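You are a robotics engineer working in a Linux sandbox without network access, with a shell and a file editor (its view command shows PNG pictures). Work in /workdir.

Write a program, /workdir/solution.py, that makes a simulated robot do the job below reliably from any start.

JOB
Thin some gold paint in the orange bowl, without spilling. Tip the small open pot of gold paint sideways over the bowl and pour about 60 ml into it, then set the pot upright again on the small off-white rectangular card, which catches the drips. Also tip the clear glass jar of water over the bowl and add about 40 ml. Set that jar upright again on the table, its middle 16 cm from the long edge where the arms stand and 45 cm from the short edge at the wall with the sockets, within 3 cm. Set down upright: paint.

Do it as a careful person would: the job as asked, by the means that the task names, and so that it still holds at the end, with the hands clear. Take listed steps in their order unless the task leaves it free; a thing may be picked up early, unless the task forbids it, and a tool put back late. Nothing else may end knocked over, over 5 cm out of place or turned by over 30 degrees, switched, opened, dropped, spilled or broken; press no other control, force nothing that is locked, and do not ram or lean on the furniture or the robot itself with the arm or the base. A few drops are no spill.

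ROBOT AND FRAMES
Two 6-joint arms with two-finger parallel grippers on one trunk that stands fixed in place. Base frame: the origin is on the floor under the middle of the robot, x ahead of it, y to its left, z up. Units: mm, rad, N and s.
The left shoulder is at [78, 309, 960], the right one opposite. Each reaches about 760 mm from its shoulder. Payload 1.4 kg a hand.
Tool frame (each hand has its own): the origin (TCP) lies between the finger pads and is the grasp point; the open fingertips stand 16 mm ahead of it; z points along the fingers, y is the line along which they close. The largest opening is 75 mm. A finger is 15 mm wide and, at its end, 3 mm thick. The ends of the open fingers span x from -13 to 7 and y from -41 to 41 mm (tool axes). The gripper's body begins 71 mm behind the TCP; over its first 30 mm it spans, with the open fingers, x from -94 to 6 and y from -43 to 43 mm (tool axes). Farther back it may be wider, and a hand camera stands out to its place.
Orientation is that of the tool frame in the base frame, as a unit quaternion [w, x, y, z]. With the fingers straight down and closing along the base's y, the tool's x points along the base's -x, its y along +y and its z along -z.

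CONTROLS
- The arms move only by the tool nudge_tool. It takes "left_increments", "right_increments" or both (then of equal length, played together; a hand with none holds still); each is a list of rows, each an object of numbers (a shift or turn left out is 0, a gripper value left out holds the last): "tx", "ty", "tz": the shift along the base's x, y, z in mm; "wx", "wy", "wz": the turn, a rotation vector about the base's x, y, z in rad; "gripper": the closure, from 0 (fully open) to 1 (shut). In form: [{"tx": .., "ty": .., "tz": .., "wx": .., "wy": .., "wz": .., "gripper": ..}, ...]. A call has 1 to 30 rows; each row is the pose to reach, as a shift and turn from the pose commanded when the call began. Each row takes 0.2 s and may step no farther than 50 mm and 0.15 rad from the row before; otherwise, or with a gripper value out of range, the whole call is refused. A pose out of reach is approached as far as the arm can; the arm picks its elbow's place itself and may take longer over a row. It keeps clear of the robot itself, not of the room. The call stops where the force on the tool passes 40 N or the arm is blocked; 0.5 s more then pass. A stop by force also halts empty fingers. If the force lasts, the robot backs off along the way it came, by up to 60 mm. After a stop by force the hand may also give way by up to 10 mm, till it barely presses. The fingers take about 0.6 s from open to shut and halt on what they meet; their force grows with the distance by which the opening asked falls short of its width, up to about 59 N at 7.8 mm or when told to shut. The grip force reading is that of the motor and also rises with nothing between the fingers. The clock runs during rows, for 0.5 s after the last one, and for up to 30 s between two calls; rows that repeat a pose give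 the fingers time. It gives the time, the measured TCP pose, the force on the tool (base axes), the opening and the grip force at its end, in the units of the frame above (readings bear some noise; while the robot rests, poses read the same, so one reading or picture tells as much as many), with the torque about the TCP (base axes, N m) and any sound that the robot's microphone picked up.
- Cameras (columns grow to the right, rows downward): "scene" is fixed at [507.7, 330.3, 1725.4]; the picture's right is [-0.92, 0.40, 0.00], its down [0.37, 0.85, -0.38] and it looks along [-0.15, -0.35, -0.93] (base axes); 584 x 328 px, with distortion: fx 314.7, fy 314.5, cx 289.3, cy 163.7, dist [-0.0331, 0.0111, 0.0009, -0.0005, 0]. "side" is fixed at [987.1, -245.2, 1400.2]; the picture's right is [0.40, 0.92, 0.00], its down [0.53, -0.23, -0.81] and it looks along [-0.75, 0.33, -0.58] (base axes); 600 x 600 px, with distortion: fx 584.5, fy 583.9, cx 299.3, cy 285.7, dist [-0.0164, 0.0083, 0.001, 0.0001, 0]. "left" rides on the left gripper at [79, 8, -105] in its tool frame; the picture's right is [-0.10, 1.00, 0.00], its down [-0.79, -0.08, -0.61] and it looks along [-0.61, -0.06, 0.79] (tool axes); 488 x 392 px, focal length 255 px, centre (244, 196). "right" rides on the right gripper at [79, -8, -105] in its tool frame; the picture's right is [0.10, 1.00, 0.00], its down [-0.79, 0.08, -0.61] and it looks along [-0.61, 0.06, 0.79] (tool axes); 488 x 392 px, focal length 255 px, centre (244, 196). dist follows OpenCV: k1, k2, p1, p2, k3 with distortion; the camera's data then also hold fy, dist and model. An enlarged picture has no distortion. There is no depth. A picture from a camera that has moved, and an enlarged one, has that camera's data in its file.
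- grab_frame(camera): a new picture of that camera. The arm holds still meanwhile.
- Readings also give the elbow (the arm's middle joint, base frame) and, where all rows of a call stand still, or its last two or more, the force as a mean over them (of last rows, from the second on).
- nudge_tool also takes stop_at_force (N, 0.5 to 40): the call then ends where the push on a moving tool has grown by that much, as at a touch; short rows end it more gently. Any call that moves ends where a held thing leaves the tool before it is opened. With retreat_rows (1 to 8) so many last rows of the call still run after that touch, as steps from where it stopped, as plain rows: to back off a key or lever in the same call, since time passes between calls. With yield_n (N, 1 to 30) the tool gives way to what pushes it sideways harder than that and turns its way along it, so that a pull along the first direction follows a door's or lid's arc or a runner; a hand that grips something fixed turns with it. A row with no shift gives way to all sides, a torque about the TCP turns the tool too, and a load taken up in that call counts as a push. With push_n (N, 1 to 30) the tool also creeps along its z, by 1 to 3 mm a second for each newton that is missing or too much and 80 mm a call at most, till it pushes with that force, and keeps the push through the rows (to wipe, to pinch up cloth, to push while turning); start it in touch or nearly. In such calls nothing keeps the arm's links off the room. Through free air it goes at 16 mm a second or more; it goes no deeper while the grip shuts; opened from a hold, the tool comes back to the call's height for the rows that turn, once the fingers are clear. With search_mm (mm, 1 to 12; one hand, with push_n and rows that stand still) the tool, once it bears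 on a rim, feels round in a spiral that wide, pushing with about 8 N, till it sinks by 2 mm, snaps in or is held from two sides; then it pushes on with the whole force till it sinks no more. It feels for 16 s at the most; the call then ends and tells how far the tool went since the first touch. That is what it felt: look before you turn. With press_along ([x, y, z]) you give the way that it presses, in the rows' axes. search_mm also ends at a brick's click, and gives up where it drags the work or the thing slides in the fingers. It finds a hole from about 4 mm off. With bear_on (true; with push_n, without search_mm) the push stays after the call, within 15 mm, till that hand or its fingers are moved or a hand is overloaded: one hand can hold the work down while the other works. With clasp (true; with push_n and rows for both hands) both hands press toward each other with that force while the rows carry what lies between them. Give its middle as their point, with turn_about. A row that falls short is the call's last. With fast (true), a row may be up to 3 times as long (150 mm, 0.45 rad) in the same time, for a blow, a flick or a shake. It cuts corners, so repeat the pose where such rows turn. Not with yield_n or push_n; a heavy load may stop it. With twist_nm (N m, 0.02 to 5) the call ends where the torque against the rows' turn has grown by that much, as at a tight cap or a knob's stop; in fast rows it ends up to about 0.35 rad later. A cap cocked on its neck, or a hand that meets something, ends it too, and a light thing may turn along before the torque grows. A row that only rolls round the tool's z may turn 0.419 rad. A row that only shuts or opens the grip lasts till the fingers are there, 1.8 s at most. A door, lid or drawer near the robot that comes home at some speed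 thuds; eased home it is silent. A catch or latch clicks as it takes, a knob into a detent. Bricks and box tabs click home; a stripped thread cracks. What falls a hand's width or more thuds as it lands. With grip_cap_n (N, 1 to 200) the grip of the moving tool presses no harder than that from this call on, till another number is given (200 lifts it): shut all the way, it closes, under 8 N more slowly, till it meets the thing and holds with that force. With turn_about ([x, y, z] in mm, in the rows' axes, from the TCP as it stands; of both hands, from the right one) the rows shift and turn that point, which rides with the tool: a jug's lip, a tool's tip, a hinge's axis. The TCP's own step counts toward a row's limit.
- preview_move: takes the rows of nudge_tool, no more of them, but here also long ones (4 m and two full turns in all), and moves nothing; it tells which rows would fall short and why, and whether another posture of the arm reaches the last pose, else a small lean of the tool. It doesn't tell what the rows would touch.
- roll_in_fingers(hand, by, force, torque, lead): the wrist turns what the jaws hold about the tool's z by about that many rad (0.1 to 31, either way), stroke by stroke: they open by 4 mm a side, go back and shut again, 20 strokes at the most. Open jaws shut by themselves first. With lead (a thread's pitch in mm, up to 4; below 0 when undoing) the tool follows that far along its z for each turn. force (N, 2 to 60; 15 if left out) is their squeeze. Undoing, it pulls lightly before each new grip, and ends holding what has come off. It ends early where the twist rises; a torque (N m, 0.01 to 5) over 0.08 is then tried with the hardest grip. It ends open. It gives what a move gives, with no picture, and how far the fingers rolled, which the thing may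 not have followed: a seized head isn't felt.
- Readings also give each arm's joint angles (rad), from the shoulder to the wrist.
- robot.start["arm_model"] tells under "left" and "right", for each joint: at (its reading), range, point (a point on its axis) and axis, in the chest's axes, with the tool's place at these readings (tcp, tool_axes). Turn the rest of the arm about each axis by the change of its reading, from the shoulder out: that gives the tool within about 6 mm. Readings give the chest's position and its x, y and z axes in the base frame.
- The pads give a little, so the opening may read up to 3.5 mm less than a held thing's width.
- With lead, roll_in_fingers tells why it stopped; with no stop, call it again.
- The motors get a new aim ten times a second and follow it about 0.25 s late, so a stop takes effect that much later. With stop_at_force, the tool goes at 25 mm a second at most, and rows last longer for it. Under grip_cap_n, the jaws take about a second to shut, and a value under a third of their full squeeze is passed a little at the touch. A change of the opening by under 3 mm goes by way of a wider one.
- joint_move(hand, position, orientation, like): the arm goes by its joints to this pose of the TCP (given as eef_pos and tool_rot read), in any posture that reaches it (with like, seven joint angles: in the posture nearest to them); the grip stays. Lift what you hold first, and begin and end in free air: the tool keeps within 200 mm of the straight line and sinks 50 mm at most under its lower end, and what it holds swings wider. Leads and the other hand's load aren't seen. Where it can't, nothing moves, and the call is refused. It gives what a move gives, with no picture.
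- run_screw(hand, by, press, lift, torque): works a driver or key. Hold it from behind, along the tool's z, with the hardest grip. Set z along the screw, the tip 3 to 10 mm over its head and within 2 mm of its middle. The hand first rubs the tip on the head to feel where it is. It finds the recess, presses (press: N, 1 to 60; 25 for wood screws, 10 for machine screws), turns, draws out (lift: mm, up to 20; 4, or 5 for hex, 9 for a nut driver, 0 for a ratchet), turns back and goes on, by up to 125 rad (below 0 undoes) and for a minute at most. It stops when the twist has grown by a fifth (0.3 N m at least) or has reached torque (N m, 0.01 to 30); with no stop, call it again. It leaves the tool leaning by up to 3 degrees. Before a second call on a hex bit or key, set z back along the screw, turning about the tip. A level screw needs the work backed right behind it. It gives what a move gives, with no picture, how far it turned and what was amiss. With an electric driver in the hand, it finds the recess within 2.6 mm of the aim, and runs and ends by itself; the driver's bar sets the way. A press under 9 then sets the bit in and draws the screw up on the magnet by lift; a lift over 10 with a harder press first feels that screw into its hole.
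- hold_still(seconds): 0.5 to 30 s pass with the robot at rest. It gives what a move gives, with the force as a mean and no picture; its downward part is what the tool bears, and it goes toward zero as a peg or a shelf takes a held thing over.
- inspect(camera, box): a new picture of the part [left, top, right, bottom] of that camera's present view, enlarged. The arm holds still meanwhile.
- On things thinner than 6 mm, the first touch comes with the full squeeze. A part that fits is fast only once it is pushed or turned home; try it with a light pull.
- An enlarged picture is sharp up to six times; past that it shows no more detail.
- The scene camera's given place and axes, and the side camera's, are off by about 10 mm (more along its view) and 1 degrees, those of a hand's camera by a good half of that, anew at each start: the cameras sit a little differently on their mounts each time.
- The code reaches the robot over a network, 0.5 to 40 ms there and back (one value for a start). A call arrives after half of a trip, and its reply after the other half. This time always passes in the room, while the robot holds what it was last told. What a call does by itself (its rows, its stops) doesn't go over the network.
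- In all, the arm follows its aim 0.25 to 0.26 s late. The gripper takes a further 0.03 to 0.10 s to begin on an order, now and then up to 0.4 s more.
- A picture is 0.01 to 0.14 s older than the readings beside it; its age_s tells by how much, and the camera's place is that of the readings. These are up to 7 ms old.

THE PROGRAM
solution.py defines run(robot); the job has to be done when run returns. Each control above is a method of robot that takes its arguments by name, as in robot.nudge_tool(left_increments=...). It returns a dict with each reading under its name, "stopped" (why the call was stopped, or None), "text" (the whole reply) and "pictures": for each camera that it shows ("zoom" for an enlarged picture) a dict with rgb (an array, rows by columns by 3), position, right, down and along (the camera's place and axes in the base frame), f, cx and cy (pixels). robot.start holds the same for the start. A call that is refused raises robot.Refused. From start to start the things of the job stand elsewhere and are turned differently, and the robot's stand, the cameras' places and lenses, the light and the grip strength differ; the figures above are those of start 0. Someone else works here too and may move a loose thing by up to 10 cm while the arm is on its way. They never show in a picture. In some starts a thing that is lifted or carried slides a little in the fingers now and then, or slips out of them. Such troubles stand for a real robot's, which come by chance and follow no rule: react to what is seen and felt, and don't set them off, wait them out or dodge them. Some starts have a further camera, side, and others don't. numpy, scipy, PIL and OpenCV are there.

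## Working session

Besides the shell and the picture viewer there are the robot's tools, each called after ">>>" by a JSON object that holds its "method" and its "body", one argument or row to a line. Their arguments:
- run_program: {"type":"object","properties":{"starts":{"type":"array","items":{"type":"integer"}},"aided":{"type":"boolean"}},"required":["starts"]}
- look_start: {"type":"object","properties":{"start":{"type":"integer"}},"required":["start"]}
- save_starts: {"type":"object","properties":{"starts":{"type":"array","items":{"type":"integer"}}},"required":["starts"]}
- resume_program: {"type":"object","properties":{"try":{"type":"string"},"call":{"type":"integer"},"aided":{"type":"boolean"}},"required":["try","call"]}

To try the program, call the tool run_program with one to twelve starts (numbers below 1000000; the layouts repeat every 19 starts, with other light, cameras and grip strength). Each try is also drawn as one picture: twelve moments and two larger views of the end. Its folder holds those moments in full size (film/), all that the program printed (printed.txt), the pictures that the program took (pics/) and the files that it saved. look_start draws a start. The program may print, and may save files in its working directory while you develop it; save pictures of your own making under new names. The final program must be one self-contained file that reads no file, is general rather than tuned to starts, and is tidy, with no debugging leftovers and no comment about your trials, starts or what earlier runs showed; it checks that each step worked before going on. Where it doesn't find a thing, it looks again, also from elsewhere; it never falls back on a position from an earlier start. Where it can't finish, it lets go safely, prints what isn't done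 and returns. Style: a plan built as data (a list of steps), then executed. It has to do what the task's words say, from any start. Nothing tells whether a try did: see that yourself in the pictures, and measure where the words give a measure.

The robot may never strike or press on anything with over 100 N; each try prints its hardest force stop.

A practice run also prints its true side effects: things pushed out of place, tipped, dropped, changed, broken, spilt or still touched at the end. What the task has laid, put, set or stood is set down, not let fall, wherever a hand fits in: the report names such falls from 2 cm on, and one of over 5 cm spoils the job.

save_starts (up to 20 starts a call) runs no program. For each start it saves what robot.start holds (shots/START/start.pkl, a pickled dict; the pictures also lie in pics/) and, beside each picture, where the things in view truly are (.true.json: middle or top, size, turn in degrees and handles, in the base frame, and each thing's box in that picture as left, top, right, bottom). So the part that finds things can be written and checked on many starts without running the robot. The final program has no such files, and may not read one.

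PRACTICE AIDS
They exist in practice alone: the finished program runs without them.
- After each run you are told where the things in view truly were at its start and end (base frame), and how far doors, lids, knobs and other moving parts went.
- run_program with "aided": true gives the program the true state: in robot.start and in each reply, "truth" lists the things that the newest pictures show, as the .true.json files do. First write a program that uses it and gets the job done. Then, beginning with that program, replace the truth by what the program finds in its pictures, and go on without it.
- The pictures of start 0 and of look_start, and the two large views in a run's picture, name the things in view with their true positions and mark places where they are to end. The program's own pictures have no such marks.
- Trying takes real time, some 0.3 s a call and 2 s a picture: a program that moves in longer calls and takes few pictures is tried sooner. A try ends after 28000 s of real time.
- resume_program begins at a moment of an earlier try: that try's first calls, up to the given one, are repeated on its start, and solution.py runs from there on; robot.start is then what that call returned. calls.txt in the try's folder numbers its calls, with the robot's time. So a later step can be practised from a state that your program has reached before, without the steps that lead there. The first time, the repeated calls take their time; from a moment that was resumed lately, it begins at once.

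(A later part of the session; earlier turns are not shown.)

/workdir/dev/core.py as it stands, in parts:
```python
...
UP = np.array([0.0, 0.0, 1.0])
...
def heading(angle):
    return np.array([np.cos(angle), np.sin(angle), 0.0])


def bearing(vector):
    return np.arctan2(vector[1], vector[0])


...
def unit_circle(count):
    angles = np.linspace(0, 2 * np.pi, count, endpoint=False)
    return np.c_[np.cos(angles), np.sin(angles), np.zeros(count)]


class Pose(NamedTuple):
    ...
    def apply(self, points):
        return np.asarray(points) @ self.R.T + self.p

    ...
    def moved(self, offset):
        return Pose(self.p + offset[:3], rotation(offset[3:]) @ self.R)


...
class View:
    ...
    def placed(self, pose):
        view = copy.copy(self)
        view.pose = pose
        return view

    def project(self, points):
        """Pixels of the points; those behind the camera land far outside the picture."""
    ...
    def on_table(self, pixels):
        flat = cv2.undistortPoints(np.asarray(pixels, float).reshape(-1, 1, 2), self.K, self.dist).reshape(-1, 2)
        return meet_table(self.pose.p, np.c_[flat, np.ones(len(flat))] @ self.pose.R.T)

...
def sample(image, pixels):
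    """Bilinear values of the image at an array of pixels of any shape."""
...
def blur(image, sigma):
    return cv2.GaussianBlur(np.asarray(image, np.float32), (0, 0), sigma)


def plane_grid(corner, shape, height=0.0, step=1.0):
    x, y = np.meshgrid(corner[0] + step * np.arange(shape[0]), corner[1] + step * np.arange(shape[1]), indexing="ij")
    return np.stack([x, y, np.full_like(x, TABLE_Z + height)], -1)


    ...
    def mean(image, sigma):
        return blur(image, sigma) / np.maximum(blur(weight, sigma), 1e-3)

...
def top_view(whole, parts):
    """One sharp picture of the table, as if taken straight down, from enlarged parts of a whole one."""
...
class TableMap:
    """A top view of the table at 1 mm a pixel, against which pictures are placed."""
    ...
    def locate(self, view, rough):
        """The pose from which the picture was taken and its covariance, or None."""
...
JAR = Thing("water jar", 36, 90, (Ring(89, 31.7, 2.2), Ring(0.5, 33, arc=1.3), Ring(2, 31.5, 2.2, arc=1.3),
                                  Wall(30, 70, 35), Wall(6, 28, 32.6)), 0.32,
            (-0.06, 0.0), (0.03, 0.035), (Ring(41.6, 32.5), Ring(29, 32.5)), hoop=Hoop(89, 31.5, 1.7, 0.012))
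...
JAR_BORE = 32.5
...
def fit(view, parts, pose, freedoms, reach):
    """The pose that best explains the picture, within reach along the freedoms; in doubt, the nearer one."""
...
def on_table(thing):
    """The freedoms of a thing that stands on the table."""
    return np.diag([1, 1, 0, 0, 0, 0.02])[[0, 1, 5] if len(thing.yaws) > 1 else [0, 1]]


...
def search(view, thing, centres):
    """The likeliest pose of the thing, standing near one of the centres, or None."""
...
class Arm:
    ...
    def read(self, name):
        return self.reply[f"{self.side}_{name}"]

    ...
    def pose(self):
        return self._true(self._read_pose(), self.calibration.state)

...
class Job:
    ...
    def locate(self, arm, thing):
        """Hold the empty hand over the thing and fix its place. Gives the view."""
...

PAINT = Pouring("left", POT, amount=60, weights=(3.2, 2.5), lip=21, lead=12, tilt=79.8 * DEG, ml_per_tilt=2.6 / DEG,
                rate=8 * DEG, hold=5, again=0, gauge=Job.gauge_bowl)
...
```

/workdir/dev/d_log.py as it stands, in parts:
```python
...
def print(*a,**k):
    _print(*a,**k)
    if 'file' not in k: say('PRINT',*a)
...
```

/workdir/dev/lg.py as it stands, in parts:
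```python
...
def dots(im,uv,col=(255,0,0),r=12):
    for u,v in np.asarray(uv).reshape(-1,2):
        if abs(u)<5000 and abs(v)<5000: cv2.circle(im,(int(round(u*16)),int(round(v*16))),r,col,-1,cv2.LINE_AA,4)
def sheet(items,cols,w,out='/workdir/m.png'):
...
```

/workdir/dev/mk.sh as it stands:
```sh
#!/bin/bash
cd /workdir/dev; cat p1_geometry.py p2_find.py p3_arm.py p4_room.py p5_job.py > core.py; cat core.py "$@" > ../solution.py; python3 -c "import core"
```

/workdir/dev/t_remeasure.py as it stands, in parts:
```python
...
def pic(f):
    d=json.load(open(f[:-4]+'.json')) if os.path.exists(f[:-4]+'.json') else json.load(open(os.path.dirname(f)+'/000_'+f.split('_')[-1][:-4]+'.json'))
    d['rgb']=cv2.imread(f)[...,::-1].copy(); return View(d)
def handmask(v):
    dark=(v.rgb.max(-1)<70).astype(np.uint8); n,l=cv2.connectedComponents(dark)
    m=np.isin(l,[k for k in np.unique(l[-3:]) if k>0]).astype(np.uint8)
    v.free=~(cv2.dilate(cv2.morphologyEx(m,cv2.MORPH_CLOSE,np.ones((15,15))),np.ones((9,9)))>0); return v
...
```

```bash
cd /workdir/dev; sed -i 's/tilt=79.8 \* DEG/tilt=80.3 * DEG/' p5_job.py; ./mk.sh; cmp core.py ../solution.py && cp ../solution.py ../dev_bak2/final_v3.py; md5sum ../solution.py; diff ../dev_bak2/final_v2.py ../solution.py; awk 'length>120{print FILENAME": "FNR": "length}' ../solution.py
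```

```text
4fdc34ae1a702dafc7240e2430654d46  ../solution.py
337a338
>     golden: bool = False
360c361
<             (0.25, 1.05), (0.09, 0.25), (Ring(50, 26.5), Ring(26, 26.5)), hoop=Hoop(70, 23.5, 1.15, 0.135))
---
>             (0.25, 1.05), (0.09, 0.25), (Ring(50, 26.5), Ring(26, 26.5)), hoop=Hoop(70, 23.5, 1.15, 0.135, golden=True))
467c468,472
<     """The pose of a held vessel that may have slid down and turned about the pads, from the edges of its hoop."""
---
>     """The pose of a held vessel that may have slid down and turned about the pads, from the edges of its hoop.
> 
>     The golden hoop is seen nearly edge-on, where its arcs hide each other's inner edges and its outline is the same
>     from above as from below. Its colour tells which it is: the far arc looks greyer through the glass.
>     """
470a476,479
> 
>     def along(image, line):
>         return sample(image, view.project(held.apply(line @ axes.transpose(0, 2, 1) + shifts[:, None])))
> 
472,473c481,482
<     core = hoop.radius * around + hoop.height * UP
<     aside = np.cross(np.cross(UP, around), core - held.inverse().apply(view.pose.p))
---
>     core, eye = hoop.radius * around + hoop.height * UP, held.inverse().apply(view.pose.p)
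>     aside = np.cross(np.cross(UP, around), core - eye)
475c484,485
<     down, across = np.linalg.norm(np.gradient(blur(np.log(view.rgb + 12.0), 1.0), axis=(0, 1)), axis=-1)
---
>     shade = blur(np.log(view.rgb + 12.0), 1.0)
>     down, across = np.linalg.norm(np.gradient(shade, axis=(0, 1)), axis=-1)
477,480c487,495
<     inner, outer = (sample(steps, view.project(held.apply(edge @ axes.transpose(0, 2, 1) + shifts[:, None])))
<                     for edge in (core - aside, core + aside))
<     scores = np.sqrt(inner / (inner + hoop.contrast) * outer / (outer + hoop.contrast)).mean(1)
<     best = np.argmax(scores - 0.004 * np.hypot(drops, turns))
---
>     edges = [along(steps / (steps + hoop.contrast), core + side * aside) for side in (-1, 1)]
>     doubts = 0.004 * np.hypot(drops, turns)
>     if hoop.golden:
>         gaps = np.outer(((eye - shifts) * axes[..., 2]).sum(1) - hoop.height, abs(core[:, 0] / eye[0]))
>         outer, inner = np.where(gaps > 0, edges, edges[::-1])
>         edges = outer, np.where(abs(gaps) > hoop.tube, inner, 0.9 * outer)
>         gold, near = along(shade[..., 1] - shade[..., 2], core), core[:, 0] < 0
>         doubts += np.maximum(np.median(gold[:, ~near], 1) - np.median(gold[:, near], 1), 0)
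>     best = np.argmax(np.sqrt(edges[0] * edges[1]).mean(1) - doubts)
1394c1409
< PAINT = Pouring("left", POT, amount=60, weights=(3.2, 2.5), lip=21, lead=12, tilt=81.2 * DEG, ml_per_tilt=2.6 / DEG,
---
> PAINT = Pouring("left", POT, amount=60, weights=(3.2, 2.5), lip=21, lead=12, tilt=80.3 * DEG, ml_per_tilt=2.6 / DEG,
```

>>> {"method": "run_program", "body": {
  "starts": [194,195,196,197,198,199,200,201,202,203]
}}

```text
start 194: the program ran to its end; ended at 165 s after 111 calls; force stops 0; side effects: none; picture: runs/054_start194/film.png
truly, at the start (base frame, mm): poster paint jar middle [394.0, 49.0, 793.0], turned 51.0 degrees; bead bowl middle [472.0, -87.0, 775.0], turned 14.0 degrees; cardboard gift tag middle [505.0, 191.0, 751.0], turned 114.0 degrees; rinsing jar middle [367.0, -307.0, 795.0], turned -168.0 degrees; craft table front top [445.0, 20.0, 750.0], turned -90.0 degrees; lid middle [380.0, 170.0, 757.0], turned -90.0 degrees
truly, at the end (base frame, mm): poster paint jar middle [507.0, 191.0, 795.0], turned 83.0 degrees; bead bowl middle [472.0, -87.0, 775.0], turned 14.0 degrees; cardboard gift tag middle [505.0, 191.0, 751.0], turned 114.0 degrees; rinsing jar middle [480.0, -282.0, 795.0], turned -116.0 degrees; craft table front top [445.0, 20.0, 750.0], turned -90.0 degrees; lid middle [380.0, 170.0, 757.0], turned -90.0 degrees
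truly, parts that move: glue gun trigger turns from 0 (shut) to 16 (open) degrees: -0 at the start, -0 to -0 on the way, -0 at the end; socket switch turns from 0 (shut) to 16 (open) degrees: 0 at the start, 0 to 0 on the way, 0 at the end; glue gun stand turns from 0 (shut) to 135 (open) degrees: -0 at the start, -0 to -0 on the way, -0 at the end; glue gun switch slides from 0 (shut) to 9 (open) mm: -0 at the start, -0 to -0 on the way, -0 at the end
The level shows about 50 ml poured from the paint pot.
The level shows about 41 ml poured from the water jar.
Done.

start 195: the program ran to its end; ended at 187 s after 122 calls; force stops 0; side effects: none; picture: runs/054_start195/film.png
truly, at the start (base frame, mm): poster paint jar middle [450.0, 100.0, 793.0], turned -90.0 degrees; bead bowl middle [433.0, -28.0, 775.0], turned -59.0 degrees; cardboard gift tag middle [438.0, 299.0, 751.0], turned 66.0 degrees; rinsing jar middle [357.0, -315.0, 795.0], turned 80.0 degrees; craft table front top [395.0, 70.0, 750.0], turned -90.0 degrees; lid middle [330.0, 220.0, 757.0], turned -90.0 degrees; glue gun stand middle [643.0, -143.0, 766.0], turned to -0.0 degrees (shut 0.0, open 135.0); loaded glue stick middle [703.0, -237.0, 868.0], turned 124.0 degrees; glue gun middle [681.0, -204.0, 778.0], turned 124.0 degrees
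truly, at the end (base frame, mm): poster paint jar middle [439.0, 296.0, 795.0], turned -39.0 degrees; bead bowl middle [433.0, -28.0, 775.0], turned -59.0 degrees; cardboard gift tag middle [438.0, 299.0, 751.0], turned 66.0 degrees; rinsing jar middle [430.0, -238.0, 795.0], turned 147.0 degrees; craft table front top [395.0, 70.0, 750.0], turned -90.0 degrees; socket switch middle [602.0, -658.0, 920.0], turned to 0.0 degrees (shut 0.0, open 16.0); lid middle [330.0, 220.0, 757.0], turned -90.0 degrees
truly, parts that move: glue gun stand turns from 0 (shut) to 135 (open) degrees: -0 at the start, -0 to -0 on the way, -0 at the end; socket switch turns from 0 (shut) to 16 (open) degrees: 0 at the start, 0 to 0 on the way, 0 at the end; glue gun switch slides from 0 (shut) to 9 (open) mm: -0 at the start, -0 to -0 on the way, -0 at the end; glue gun trigger turns from 0 (shut) to 16 (open) degrees: -0 at the start, -0 to -0 on the way, -0 at the end
The level shows about 58 ml poured from the paint pot.
The level shows about 37 ml poured from the water jar.
Done.

start 196: the program ran to its end; ended at 160 s after 111 calls; force stops 0; side effects: none; picture: runs/054_start196/film.png
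truly, at the start (base frame, mm): poster paint jar middle [517.0, 79.0, 793.0], turned 90.0 degrees; bead bowl middle [487.0, -78.0, 775.0], turned 52.0 degrees; cardboard gift tag middle [467.0, 225.0, 751.0], turned -46.0 degrees; rinsing jar middle [358.0, -275.0, 795.0], turned 144.0 degrees; craft table front top [395.0, 70.0, 750.0], turned -90.0 degrees; lid middle [330.0, 220.0, 757.0], turned -90.0 degrees; glue gun stand middle [643.0, -143.0, 766.0], turned to -0.0 degrees (shut 0.0, open 135.0); loaded glue stick middle [703.0, -237.0, 868.0], turned 124.0 degrees; glue gun middle [681.0, -204.0, 778.0], turned 124.0 degrees; plain cardboard petal middle [604.0, 575.0, 751.0], turned -76.0 degrees
truly, at the end (base frame, mm): poster paint jar middle [467.0, 226.0, 795.0], turned 121.0 degrees; bead bowl middle [487.0, -78.0, 775.0], turned 52.0 degrees; cardboard gift tag middle [467.0, 225.0, 751.0], turned -46.0 degrees; rinsing jar middle [431.0, -232.0, 795.0], turned 109.0 degrees; craft table front top [395.0, 70.0, 750.0], turned -90.0 degrees; lid middle [330.0, 220.0, 757.0], turned -90.0 degrees; socket switch middle [602.0, -658.0, 920.0], turned to 0.0 degrees (shut 0.0, open 16.0)
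truly, parts that move: glue gun stand turns from 0 (shut) to 135 (open) degrees: -0 at the start, -0 to -0 on the way, -0 at the end; socket switch turns from 0 (shut) to 16 (open) degrees: 0 at the start, 0 to 0 on the way, 0 at the end; glue gun switch slides from 0 (shut) to 9 (open) mm: -0 at the start, -0 to -0 on the way, -0 at the end; glue gun trigger turns from 0 (shut) to 16 (open) degrees: -0 at the start, -0 to -0 on the way, -0 at the end
The level shows about 53 ml poured from the paint pot.
The level shows about 37 ml poured from the water jar.
Done.

start 197: the program ran to its end; ended at 169 s after 111 calls; force stops 0; side effects: none; picture: runs/054_start197/film.png
truly, at the start (base frame, mm): poster paint jar middle [512.0, -27.0, 793.0], turned 156.0 degrees; bead bowl middle [351.0, -91.0, 775.0], turned -26.0 degrees; cardboard gift tag middle [467.0, 205.0, 751.0], turned -101.0 degrees; rinsing jar middle [334.0, -357.0, 795.0], turned 54.0 degrees; craft table front top [395.0, 20.0, 750.0], turned -90.0 degrees; lid middle [330.0, 170.0, 757.0], turned -90.0 degrees; plain cardboard petal middle [604.0, 525.0, 751.0], turned -76.0 degrees; glue gun stand middle [643.0, -193.0, 766.0], turned to -0.0 degrees (shut 0.0, open 135.0); loaded glue stick middle [703.0, -287.0, 868.0], turned 124.0 degrees; glue gun middle [681.0, -254.0, 778.0], turned 124.0 degrees
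truly, at the end (base frame, mm): poster paint jar middle [466.0, 205.0, 795.0], turned 179.0 degrees; bead bowl middle [351.0, -91.0, 775.0], turned -26.0 degrees; cardboard gift tag middle [467.0, 205.0, 751.0], turned -101.0 degrees; rinsing jar middle [430.0, -281.0, 795.0], turned 124.0 degrees; craft table front top [395.0, 20.0, 750.0], turned -90.0 degrees; socket switch middle [602.0, -708.0, 920.0], turned to 0.0 degrees (shut 0.0, open 16.0); lid middle [330.0, 170.0, 757.0], turned -90.0 degrees
truly, parts that move: glue gun stand turns from 0 (shut) to 135 (open) degrees: -0 at the start, -0 to -0 on the way, -0 at the end; socket switch turns from 0 (shut) to 16 (open) degrees: 0 at the start, 0 to 0 on the way, 0 at the end; glue gun trigger turns from 0 (shut) to 16 (open) degrees: -0 at the start, -0 to -0 on the way, -0 at the end; glue gun switch slides from 0 (shut) to 9 (open) mm: -0 at the start, -0 to -0 on the way, -0 at the end
The level shows about 60 ml poured from the paint pot.
The level shows about 38 ml poured from the water jar.
Done.

start 198: the program ran to its end; ended at 160 s after 110 calls; force stops 0; side effects: none; picture: runs/054_start198/film.png
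truly, at the start (base frame, mm): poster paint jar middle [471.0, 97.0, 793.0], turned -179.0 degrees; bead bowl middle [325.0, -58.0, 775.0], turned -77.0 degrees; cardboard gift tag middle [448.0, 259.0, 751.0], turned 61.0 degrees; rinsing jar middle [329.0, -213.0, 795.0], turned 155.0 degrees; craft table front top [395.0, 70.0, 750.0], turned -90.0 degrees; lid middle [330.0, 220.0, 757.0], turned -90.0 degrees; glue gun stand middle [643.0, -143.0, 766.0], turned to -0.0 degrees (shut 0.0, open 135.0); loaded glue stick middle [703.0, -237.0, 868.0], turned 124.0 degrees; glue gun middle [681.0, -204.0, 778.0], turned 124.0 degrees; plain cardboard petal middle [604.0, 575.0, 751.0], turned -76.0 degrees; glue gun trigger middle [689.0, -217.0, 794.0], turned to -0.0 degrees (shut 0.0, open 16.0)
truly, at the end (base frame, mm): poster paint jar middle [450.0, 258.0, 795.0], turned -159.0 degrees; bead bowl middle [325.0, -58.0, 775.0], turned -77.0 degrees; cardboard gift tag middle [448.0, 259.0, 751.0], turned 61.0 degrees; rinsing jar middle [428.0, -235.0, 795.0], turned 115.0 degrees; craft table front top [395.0, 70.0, 750.0], turned -90.0 degrees; socket switch middle [602.0, -658.0, 920.0], turned to 0.0 degrees (shut 0.0, open 16.0); lid middle [330.0, 220.0, 757.0], turned -90.0 degrees
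truly, parts that move: glue gun stand turns from 0 (shut) to 135 (open) degrees: -0 at the start, -0 to -0 on the way, -0 at the end; glue gun trigger turns from 0 (shut) to 16 (open) degrees: -0 at the start, -0 to -0 on the way, -0 at the end; socket switch turns from 0 (shut) to 16 (open) degrees: 0 at the start, 0 to 0 on the way, 0 at the end; glue gun switch slides from 0 (shut) to 9 (open) mm: -0 at the start, -0 to -0 on the way, -0 at the end
The level shows about 62 ml poured from the paint pot.
The level shows about 41 ml poured from the water jar.
Done.

start 199: the program ran to its end; ended at 178 s after 125 calls; force stops 0; side effects: none; picture: runs/054_start199/film.png
truly, at the start (base frame, mm): poster paint jar middle [614.0, 76.0, 793.0], turned 120.0 degrees; bead bowl middle [469.0, -35.0, 775.0], turned -104.0 degrees; cardboard gift tag middle [573.0, 246.0, 751.0], turned 39.0 degrees; rinsing jar middle [450.0, -288.0, 795.0], turned -113.0 degrees; craft table front top [495.0, 70.0, 750.0], turned -90.0 degrees; lid middle [430.0, 220.0, 757.0], turned -90.0 degrees
truly, at the end (base frame, mm): poster paint jar middle [572.0, 247.0, 795.0], turned 135.0 degrees; bead bowl middle [469.0, -35.0, 775.0], turned -104.0 degrees; cardboard gift tag middle [573.0, 246.0, 751.0], turned 39.0 degrees; rinsing jar middle [536.0, -226.0, 795.0], turned -106.0 degrees; craft table front top [495.0, 70.0, 750.0], turned -90.0 degrees; lid middle [430.0, 220.0, 757.0], turned -90.0 degrees
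truly, parts that move: socket switch turns from 0 (shut) to 16 (open) degrees: 0 at the start, 0 to 0 on the way, 0 at the end; glue gun trigger turns from 0 (shut) to 16 (open) degrees: -0 at the start, -0 to -0 on the way, -0 at the end; glue gun stand turns from 0 (shut) to 135 (open) degrees: -0 at the start, -0 to -0 on the way, -0 at the end; glue gun switch slides from 0 (shut) to 9 (open) mm: -0 at the start, -0 to -0 on the way, -0 at the end
The level shows about 50 ml poured from the paint pot.
The level shows about 41 ml poured from the water jar.
Done.

start 200: the program ran to its end; ended at 166 s after 111 calls; force stops 0; side effects: none; picture: runs/054_start200/film.png
truly, at the start (base frame, mm): poster paint jar middle [490.0, 86.0, 793.0], turned -13.0 degrees; bead bowl middle [455.0, -57.0, 775.0], turned 94.0 degrees; cardboard gift tag middle [523.0, 226.0, 751.0], turned 65.0 degrees; rinsing jar middle [415.0, -302.0, 795.0], turned 11.0 degrees; craft table front top [445.0, 70.0, 750.0], turned -90.0 degrees; lid middle [380.0, 220.0, 757.0], turned -90.0 degrees
truly, at the end (base frame, mm): poster paint jar middle [520.0, 226.0, 795.0], turned 7.0 degrees; bead bowl middle [455.0, -57.0, 775.0], turned 94.0 degrees; cardboard gift tag middle [523.0, 226.0, 751.0], turned 65.0 degrees; rinsing jar middle [475.0, -237.0, 795.0], turned 35.0 degrees; craft table front top [445.0, 70.0, 750.0], turned -90.0 degrees; lid middle [380.0, 220.0, 757.0], turned -90.0 degrees; socket switch middle [652.0, -658.0, 920.0], turned to 0.0 degrees (shut 0.0, open 16.0)
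truly, parts that move: socket switch turns from 0 (shut) to 16 (open) degrees: 0 at the start, 0 to 0 on the way, 0 at the end; glue gun trigger turns from 0 (shut) to 16 (open) degrees: -0 at the start, -0 to -0 on the way, -0 at the end; glue gun stand turns from 0 (shut) to 135 (open) degrees: -0 at the start, -0 to -0 on the way, -0 at the end; glue gun switch slides from 0 (shut) to 9 (open) mm: -0 at the start, -0 to -0 on the way, -0 at the end
The level shows about 64 ml poured from the paint pot.
The level shows about 58 ml poured from the water jar.
Done.

start 201: the program ran to its end; ended at 162 s after 111 calls; force stops 0; side effects: none; picture: runs/054_start201/film.png
truly, at the start (base frame, mm): poster paint jar middle [434.0, 92.0, 793.0], turned -142.0 degrees; bead bowl middle [482.0, -56.0, 775.0], turned 152.0 degrees; cardboard gift tag middle [429.0, 326.0, 751.0], turned -114.0 degrees; rinsing jar middle [326.0, -276.0, 795.0], turned -68.0 degrees; craft table front top [395.0, 70.0, 750.0], turned -90.0 degrees; lid middle [330.0, 220.0, 757.0], turned -90.0 degrees; glue gun stand middle [643.0, -143.0, 766.0], turned to -0.0 degrees (shut 0.0, open 135.0); loaded glue stick middle [703.0, -237.0, 868.0], turned 124.0 degrees; plain cardboard petal middle [604.0, 575.0, 751.0], turned -76.0 degrees; glue gun middle [681.0, -204.0, 778.0], turned 124.0 degrees
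truly, at the end (base frame, mm): poster paint jar middle [432.0, 326.0, 795.0], turned -102.0 degrees; bead bowl middle [482.0, -56.0, 775.0], turned 152.0 degrees; cardboard gift tag middle [429.0, 326.0, 751.0], turned -114.0 degrees; rinsing jar middle [432.0, -233.0, 795.0], turned -111.0 degrees; craft table front top [395.0, 70.0, 750.0], turned -90.0 degrees; lid middle [330.0, 220.0, 757.0], turned -90.0 degrees; socket switch middle [602.0, -658.0, 920.0], turned to 0.0 degrees (shut 0.0, open 16.0)
truly, parts that move: glue gun stand turns from 0 (shut) to 135 (open) degrees: -0 at the start, -0 to -0 on the way, -0 at the end; socket switch turns from 0 (shut) to 16 (open) degrees: 0 at the start, 0 to 0 on the way, 0 at the end; glue gun trigger turns from 0 (shut) to 16 (open) degrees: -0 at the start, -0 to -0 on the way, -0 at the end; glue gun switch slides from 0 (shut) to 9 (open) mm: -0 at the start, -0 to -0 on the way, -0 at the end
The level shows about 64 ml poured from the paint pot.
The level shows about 46 ml poured from the water jar.
Done.

start 202: the program ran to its end; ended at 170 s after 110 calls; force stops 0; side effects: none; picture: runs/054_start202/film.png
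truly, at the start (base frame, mm): poster paint jar middle [497.0, 146.0, 793.0], turned 43.0 degrees; bead bowl middle [499.0, 17.0, 775.0], turned 103.0 degrees; cardboard gift tag middle [388.0, 380.0, 751.0], turned -124.0 degrees; rinsing jar middle [359.0, -168.0, 795.0], turned -95.0 degrees; craft table front top [395.0, 120.0, 750.0], turned -90.0 degrees; lid middle [330.0, 270.0, 757.0], turned -90.0 degrees
truly, at the end (base frame, mm): poster paint jar middle [387.0, 377.0, 795.0], turned 146.0 degrees; bead bowl middle [499.0, 17.0, 775.0], turned 103.0 degrees; cardboard gift tag middle [388.0, 380.0, 751.0], turned -124.0 degrees; rinsing jar middle [431.0, -183.0, 795.0], turned -129.0 degrees; craft table front top [395.0, 120.0, 750.0], turned -90.0 degrees; lid middle [330.0, 270.0, 757.0], turned -90.0 degrees; socket switch middle [602.0, -608.0, 920.0], turned to 0.0 degrees (shut 0.0, open 16.0)
truly, parts that move: socket switch turns from 0 (shut) to 16 (open) degrees: 0 at the start, 0 to 0 on the way, 0 at the end; glue gun stand turns from 0 (shut) to 135 (open) degrees: -0 at the start, -0 to -0 on the way, -0 at the end; glue gun trigger turns from 0 (shut) to 16 (open) degrees: -0 at the start, -0 to -0 on the way, -0 at the end; glue gun switch slides from 0 (shut) to 9 (open) mm: -0 at the start, -0 to -0 on the way, -0 at the end
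The level shows about 54 ml poured from the paint pot.
The level shows about 46 ml poured from the water jar.
Done.

start 203: the program ran to its end; ended at 171 s after 125 calls; force stops 0; side effects: none; picture: runs/054_start203/film.png
truly, at the start (base frame, mm): poster paint jar middle [393.0, 129.0, 793.0], turned 62.0 degrees; bead bowl middle [421.0, -65.0, 775.0], turned 15.0 degrees; cardboard gift tag middle [527.0, 241.0, 751.0], turned 175.0 degrees; rinsing jar middle [356.0, -243.0, 795.0], turned 65.0 degrees; craft table front top [445.0, 70.0, 750.0], turned -90.0 degrees; lid middle [380.0, 220.0, 757.0], turned -90.0 degrees
truly, at the end (base frame, mm): poster paint jar middle [526.0, 239.0, 795.0], turned 99.0 degrees; bead bowl middle [421.0, -65.0, 775.0], turned 15.0 degrees; cardboard gift tag middle [527.0, 241.0, 751.0], turned 175.0 degrees; rinsing jar middle [481.0, -235.0, 795.0], turned 23.0 degrees; craft table front top [445.0, 70.0, 750.0], turned -90.0 degrees; lid middle [380.0, 220.0, 757.0], turned -90.0 degrees; socket switch middle [652.0, -658.0, 920.0], turned to 0.0 degrees (shut 0.0, open 16.0)
truly, parts that move: socket switch turns from 0 (shut) to 16 (open) degrees: 0 at the start, 0 to 0 on the way, 0 at the end; glue gun trigger turns from 0 (shut) to 16 (open) degrees: -0 at the start, -0 to -0 on the way, -0 at the end; glue gun stand turns from 0 (shut) to 135 (open) degrees: -0 at the start, -0 to -0 on the way, -0 at the end; glue gun switch slides from 0 (shut) to 9 (open) mm: -0 at the start, -0 to -0 on the way, -0 at the end
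The level shows about 59 ml poured from the paint pot.
The level shows about 43 ml poured from the water jar.
Done.
```

```bash
cd /workdir/runs/054_start200; ls pics | grep -v json | tr '\n' ' '; sed -n 68,111p calls.txt | tr '\n' ';'; cd /workdir/dev; cat t_remeasure2.py; python3 - <<'E'
from lg import *
import glob
f=sorted(glob.glob('../runs/054_start200/pics/*_right.png')+glob.glob('../runs/054_start200/pics/*_zoom.png'))[-14:-2]
sheet([(x.split('/')[-1],cv2.imread(x)[...,::-1].copy()) for x in f],4,470)
E
```

```text
000_left.png 000_right.png 000_scene.png 000_side.png 004_scene.png 005_zoom.png 006_zoom.png 007_zoom.png 008_zoom.png 009_zoom.png 010_zoom.png 011_zoom.png 012_zoom.png 013_zoom.png 014_right.png 017_right.png 019_right.png 025_left.png 027_left.png 030_left.png 032_left.png 034_left.png 038_left.png 039_zoom.png 043_left.png 044_zoom.png 046_left.png 047_zoom.png 051_left.png 052_zoom.png 065_left.png 066_zoom.png 068_left.png 069_zoom.png 072_left.png 073_zoom.png 082_left.png 086_right.png 088_right.png 091_right.png 093_right.png 095_right.png 099_right.png 100_zoom.png 103_right.png 104_zoom.png 105_right.png 106_zoom.png 110_right.png 111_zoom.png 120_right.png 121_zoom.png 123_right.png 124_zoom.png 133_right.png 68 103.7 s nudge_tool;69 108.3 s nudge_tool;70 108.3 s grab_frame;71 111.3 s nudge_tool;72 111.4 s grab_frame;73 114.2 s nudge_tool;74 114.3 s grab_frame;75 116.4 s nudge_tool;76 116.5 s grab_frame;77 118.2 s nudge_tool;78 118.2 s grab_frame;79 120.2 s nudge_tool;80 121.5 s nudge_tool;81 121.6 s grab_frame;82 121.8 s inspect;83 123.1 s nudge_tool;84 125.3 s nudge_tool;85 125.3 s grab_frame;86 125.5 s inspect;87 125.6 s grab_frame;88 125.8 s inspect;89 130.0 s nudge_tool;90 133.3 s nudge_tool;91 133.3 s grab_frame;92 133.6 s inspect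;93 135.4 s nudge_tool;94 137.1 s nudge_tool;95 138.9 s nudge_tool;96 141.4 s hold_still;97 144.4 s nudge_tool;98 147.9 s hold_still;99 147.9 s grab_frame;100 148.1 s inspect;101 151.2 s nudge_tool;102 151.2 s grab_frame;103 151.4 s inspect;104 153.0 s nudge_tool;105 154.3 s nudge_tool;106 155.7 s nudge_tool;107 157.0 s nudge_tool;108 159.8 s nudge_tool;109 162.4 s nudge_tool;110 162.4 s grab_frame;111 165.8 s nudge_tool;import sys,pickle,cv2,numpy as np
sys.dont_write_bytecode=True
sys.path.insert(0,'/workdir')
from solution import *
from lg import sheet,dots
items=[]
for which in (0,1):
  for s in sys.argv[1:]:
    name,v,p,p3=pickle.load(open(f'/tmp/rm_{s}.pkl','rb'))[which]
    c=at_height(p.p,35); u,w=v.project(c); h=int(72*v.f/np.linalg.norm(c-v.pose.p)); S=150/h
    M=np.array([[S,0,150-S*u],[0,S,150-S*w]]); im=cv2.warpAffine(v.rgb,M,(300,300),flags=cv2.INTER_CUBIC)
    for z,col in ((18,(0,0,255)),(26,(0,160,0))):
        if (z==18)==(which==0):
            r=np.interp(z,BOWL_DEPTHS,BOWL_RADII); dots(im,v.project(p.p+r*unit_circle(24)+z*UP)*S+M[:,2],col,14)
    d=v.pose.p-c
    items.append((f'{s} {name} el {np.degrees(np.arctan2(d[2],np.hypot(*d[:2]))):.0f}',im))
sheet(items,6,300)
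```

View /workdir/m.png

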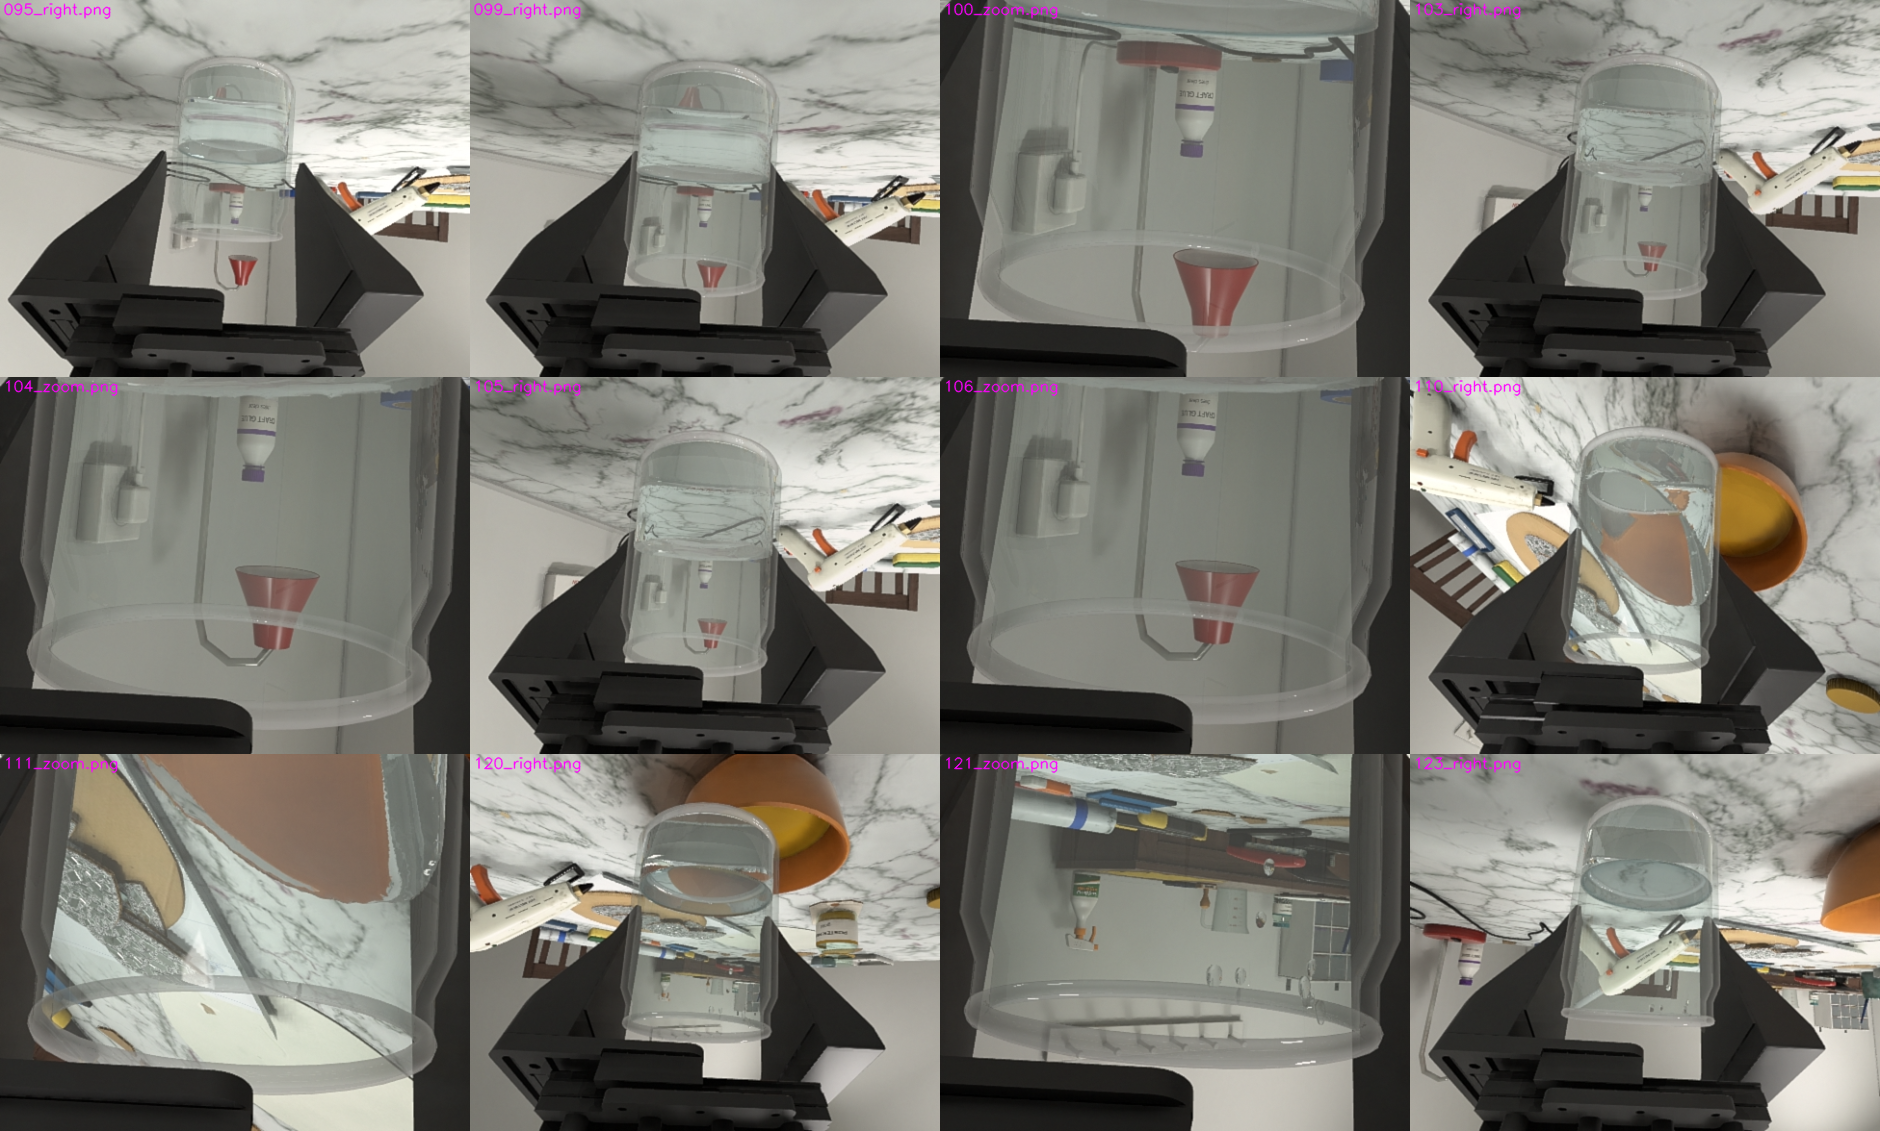

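```bash
cd /workdir/dev; cat t_remeasure.py | head -50; cat ../runs/054_start200/pics/120_right.json; python3 - <<'E'
from lg import *
import glob
items=[]
for k in (-2,-3,-1):
  for d in sorted(glob.glob('../runs/054_*')):
    f=sorted(glob.glob(d+'/pics/*_right.png'))[k]
    im=cv2.imread(f)[...,::-1]
    items.append((d[-3:]+' '+f.split('/')[-1][:3],(im[30:320,160:340] if k<-1 else im[40:200,190:290]).copy()))
sheet(items,10,195)
E
```

```text
import glob,json,sys,cv2,numpy as np,os,warnings,pickle
warnings.simplefilter('ignore')
sys.path.insert(0,'/workdir')
from solution import *
from multiprocessing import Pool
def pic(f):
    d=json.load(open(f[:-4]+'.json')) if os.path.exists(f[:-4]+'.json') else json.load(open(os.path.dirname(f)+'/000_'+f.split('_')[-1][:-4]+'.json'))
    d['rgb']=cv2.imread(f)[...,::-1].copy(); return View(d)
def handmask(v):
    dark=(v.rgb.max(-1)<70).astype(np.uint8); n,l=cv2.connectedComponents(dark)
    m=np.isin(l,[k for k in np.unique(l[-3:]) if k>0]).astype(np.uint8)
    v.free=~(cv2.dilate(cv2.morphologyEx(m,cv2.MORPH_CLOSE,np.ones((15,15))),np.ones((9,9)))>0); return v
def one(d):
    cv2.setNumThreads(1)
    fs=sorted(glob.glob(d+'/pics/*.png'))
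    k=[i for i,f in enumerate(fs) if f.endswith('scene.png')][1]
    top=top_view(pic(fs[k]),[pic(f) for f in fs[k+1:k+10]])
    lean=TableMap(top).lean([handmask(pic(d+f'/pics/000_{s}.png')) for s in('left','right')])
    top=top.placed(top.pose.moved(lean)); T=TableMap(top)
    spots=plane_grid(TableMap.CORNER,np.array(TableMap.SHAPE)//4,step=4).reshape(-1,3); spots=spots[(spots[:,0]<700)&(abs(spots[:,1])<350)]
    bowl=search(top,BOWL,spots)
    lefts=[f for f in fs if f.endswith('left.png')]; rights=[f for f in fs if f.endswith('right.png')]
    over=[f for f in rights if f>lefts[-1]]
    out=[];ims=[]
    for name,f in(('paint',over[0]),('end',rights[-1])):
        v=handmask(pic(f)); r=T.locate(v,True)
        if r is None: out.append(f'{name} unplaced'); continue
        v=v.placed(r[0]); s=fit(v,BOWL.parts,bowl,on_table(BOWL),18)
        s3=fit(v,BOWL.parts,s.pose,np.eye(6)[:3],3)
        out.append('%s %.0f / %.0f (score %.2f dz %.1f)'%(name,bowl_content(v,s.pose),bowl_content(v,s3.pose),s.score,s3.pose.p[2]-750))
        ims.append((name,v,s.pose,s3.pose))
    pickle.dump(ims,open('/tmp/rm_'+d.split('start')[-1]+'.pkl','wb'))
    said=[w for w in open(d+'/printed.txt').read().split() if w.isdigit()]
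    return d.split('start')[-1],said,out
if __name__=='__main__':
    ds=sorted(sum((glob.glob('../runs/'+a+'_*') for a in sys.argv[1:]),[]))
    with Pool(4) as p:
        for s,said,out in p.imap(one,ds): print(s,said,' | '.join(out),flush=True)
{"position": [347.7, -190.1, 887.5], "right": [-0.6371, 0.769, -0.0503], "down": [0.1344, 0.1751, 0.9753], "along": [0.7589, 0.6147, -0.2149], "f": 255.0, "cx": 244.0, "cy": 196.0, "age_s": 0.04}
```

View /workdir/m.png

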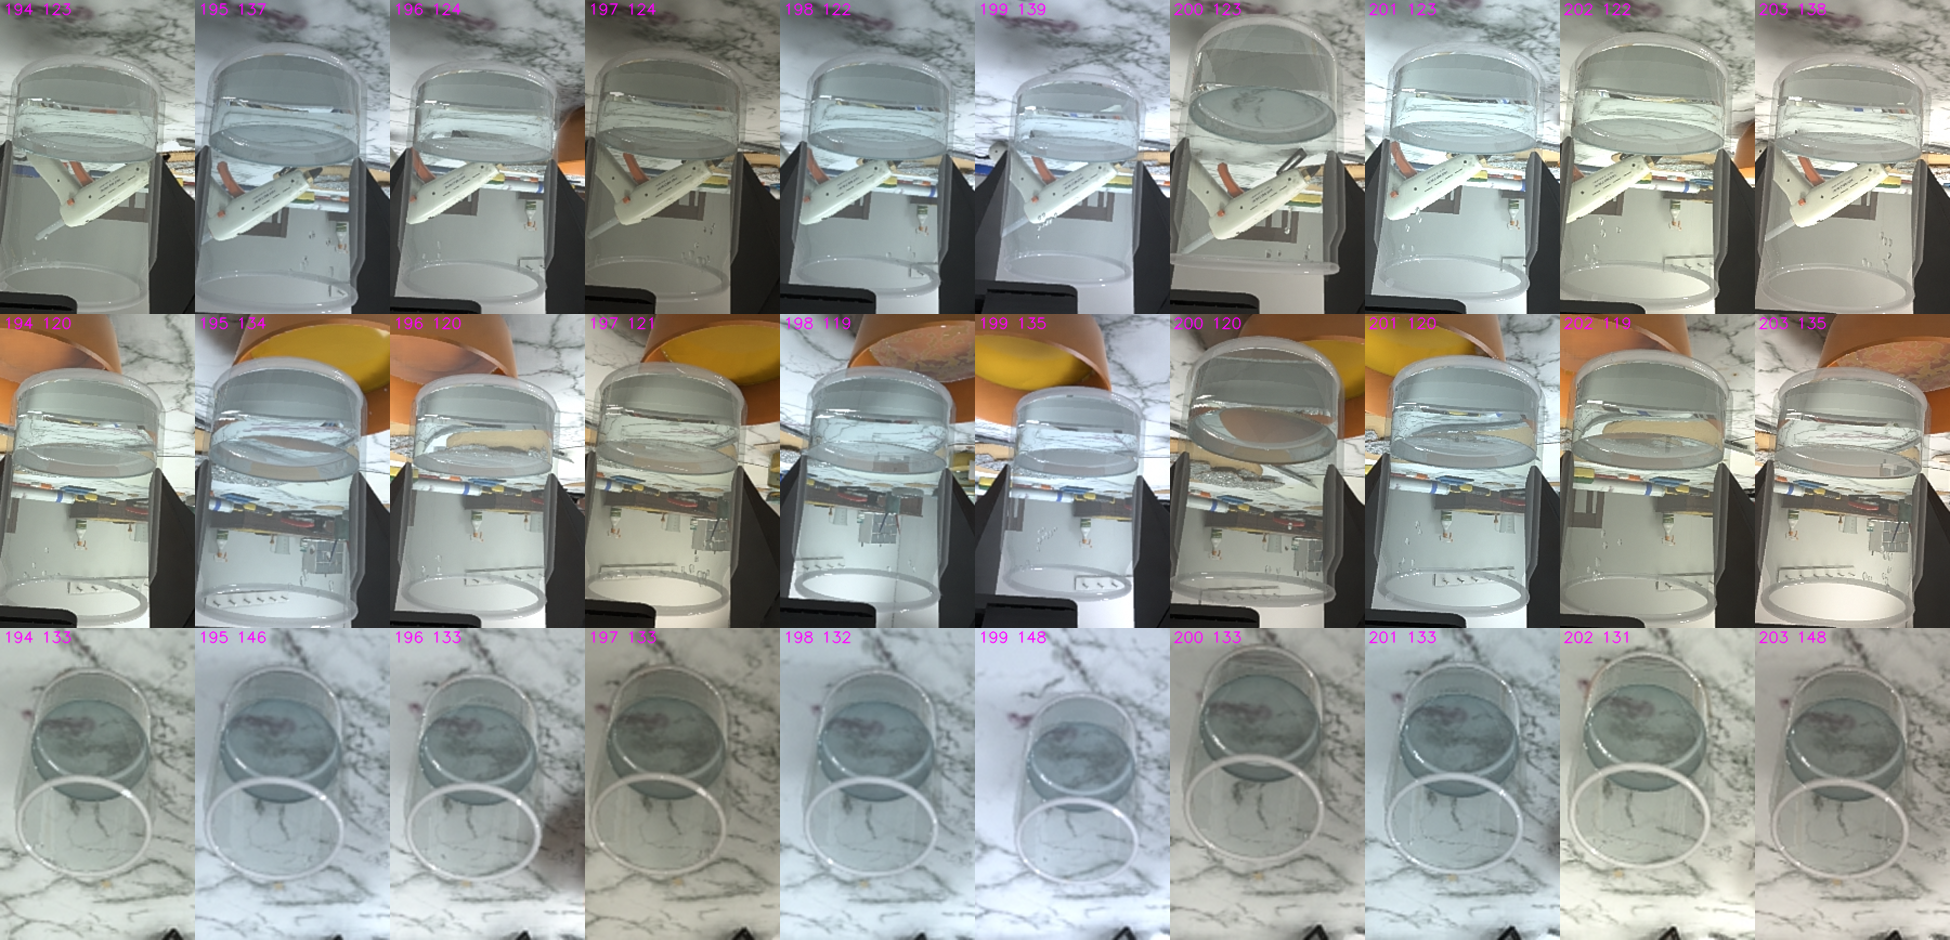

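```bash
cd /workdir/dev; cat > t_jarend.py <<'E'
import sys; sys.dont_write_bytecode=True
from t_remeasure import *
from lg import sheet,dots
def level(v,p):
    hs=np.arange(15,50,0.25); ar=unit_circle(72); n=ar@heading(bearing(v.pose.p-p.p)); sh=blur(np.log(v.rgb[...,0]+12.),0.6); out=[]
    for sel,sg in ((n>0.6,1),(n<-0.6,-1)):
        g=np.array([sample(sh,v.project(p.apply(JAR_BORE*ar[sel]+h*UP))) for h in hs]); st=sg*np.median(g[:-12]-g[12:],1); out.append(st)
    return [hs[6+s.argmax()] for s in (*out,out[0]+out[1])]
def two(d):
    cv2.setNumThreads(1)
    fs=sorted(glob.glob(d+'/pics/*.png'))
    k=[i for i,f in enumerate(fs) if f.endswith('scene.png')][1]
    top=top_view(pic(fs[k]),[pic(f) for f in fs[k+1:k+10]])
    lean=TableMap(top).lean([handmask(pic(d+f'/pics/000_{s}.png')) for s in('left','right')])
    top=top.placed(top.pose.moved(lean)); T=TableMap(top)
    spots=plane_grid(TableMap.CORNER,np.array(TableMap.SHAPE)//4,step=4).reshape(-1,3); spots=spots[(spots[:,0]<650)&(spots[:,1]<-80)&(spots[:,1]>-450)]
    lefts=[f for f in fs if f.endswith('left.png')]; rights=[f for f in fs if f.endswith('right.png') and f>lefts[-1]]
    out=[];ims=[]
    for f in (rights[1],rights[-1]):
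        v=handmask(pic(f)); r=T.locate(v,True)
        if r is None: out.append(None); continue
        v=v.placed(r[0]); p=search(v,JAR,spots)
        if p is None: out.append(None); continue
        p=fit(v,JAR.parts,p,on_table(JAR),4).pose; L=level(v,p); out.append(L)
        u,w=v.project(p.apply(45*UP)); M=np.array([[3,0,150-3*u],[0,3,210-3*w]]); im=cv2.warpAffine(v.rgb,M,(300,420),flags=cv2.INTER_CUBIC)
        for r_,h,c in ((JAR_BORE,np.mean(L[:2]),(255,0,0)),(31.7,89,(0,0,255))): dots(im,v.project(p.apply(r_*unit_circle(24)+h*UP))*3+M[:,2],c,14)
        ims.append((d[-3:],im))
    return d[-3:],[w for w in open(d+'/printed.txt').read().split() if w.isdigit()],out,ims
if __name__=='__main__':
    items=[]
    with Pool(4) as p:
        for s,said,out,ims in p.imap(two,sorted(sum((glob.glob('../runs/'+a+'_*') for a in sys.argv[1:]),[]))):
            items+=ims; print(s,said,np.array(out,object).tolist(),'' if None in out else 'poured %.0f'%(np.pi*JAR_BORE**2/1000*(np.mean(out[0][:2])-np.mean(out[1][:2]))),flush=True)
    sheet(items,10,195)
E
python3 t_jarend.py 054 | sed 's/np.float64//g'
```

```text
194 ['50', '41'] [[(37.75), (41.0), (41.0)], [(27.25), (29.25), (28.75)]] poured 37
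195 ['58', '37'] [[(40.25), (41.5), (41.5)], [(27.0), (29.75), (29.5)]] poured 41
196 ['53', '37'] [[(38.75), (41.5), (40.5)], [(27.5), (30.0), (29.75)]] poured 38
197 ['60', '38'] [[(40.25), (43.25), (42.5)], [(29.5), (31.25), (31.25)]] poured 38
198 ['62', '41'] [[(37.5), (40.5), (40.25)], None] 
199 ['50', '41'] [[(39.0), (40.75), (40.5)], [(26.75), (28.75), (27.5)]] poured 40
200 ['64', '58'] [[(39.25), (42.25), (41.25)], [(23.75), (27.0), (27.0)]] poured 51
201 ['64', '46'] [[(41.5), (44.5), (44.5)], [(25.5), (29.0), (27.25)]] poured 52
202 ['54', '46'] [[(41.0), (42.5), (41.75)], [(27.0), (29.25), (28.5)]] poured 45
203 ['59', '43'] [[(39.25), (41.75), (41.25)], [(26.0), (28.25), (28.0)]] poured 44
```

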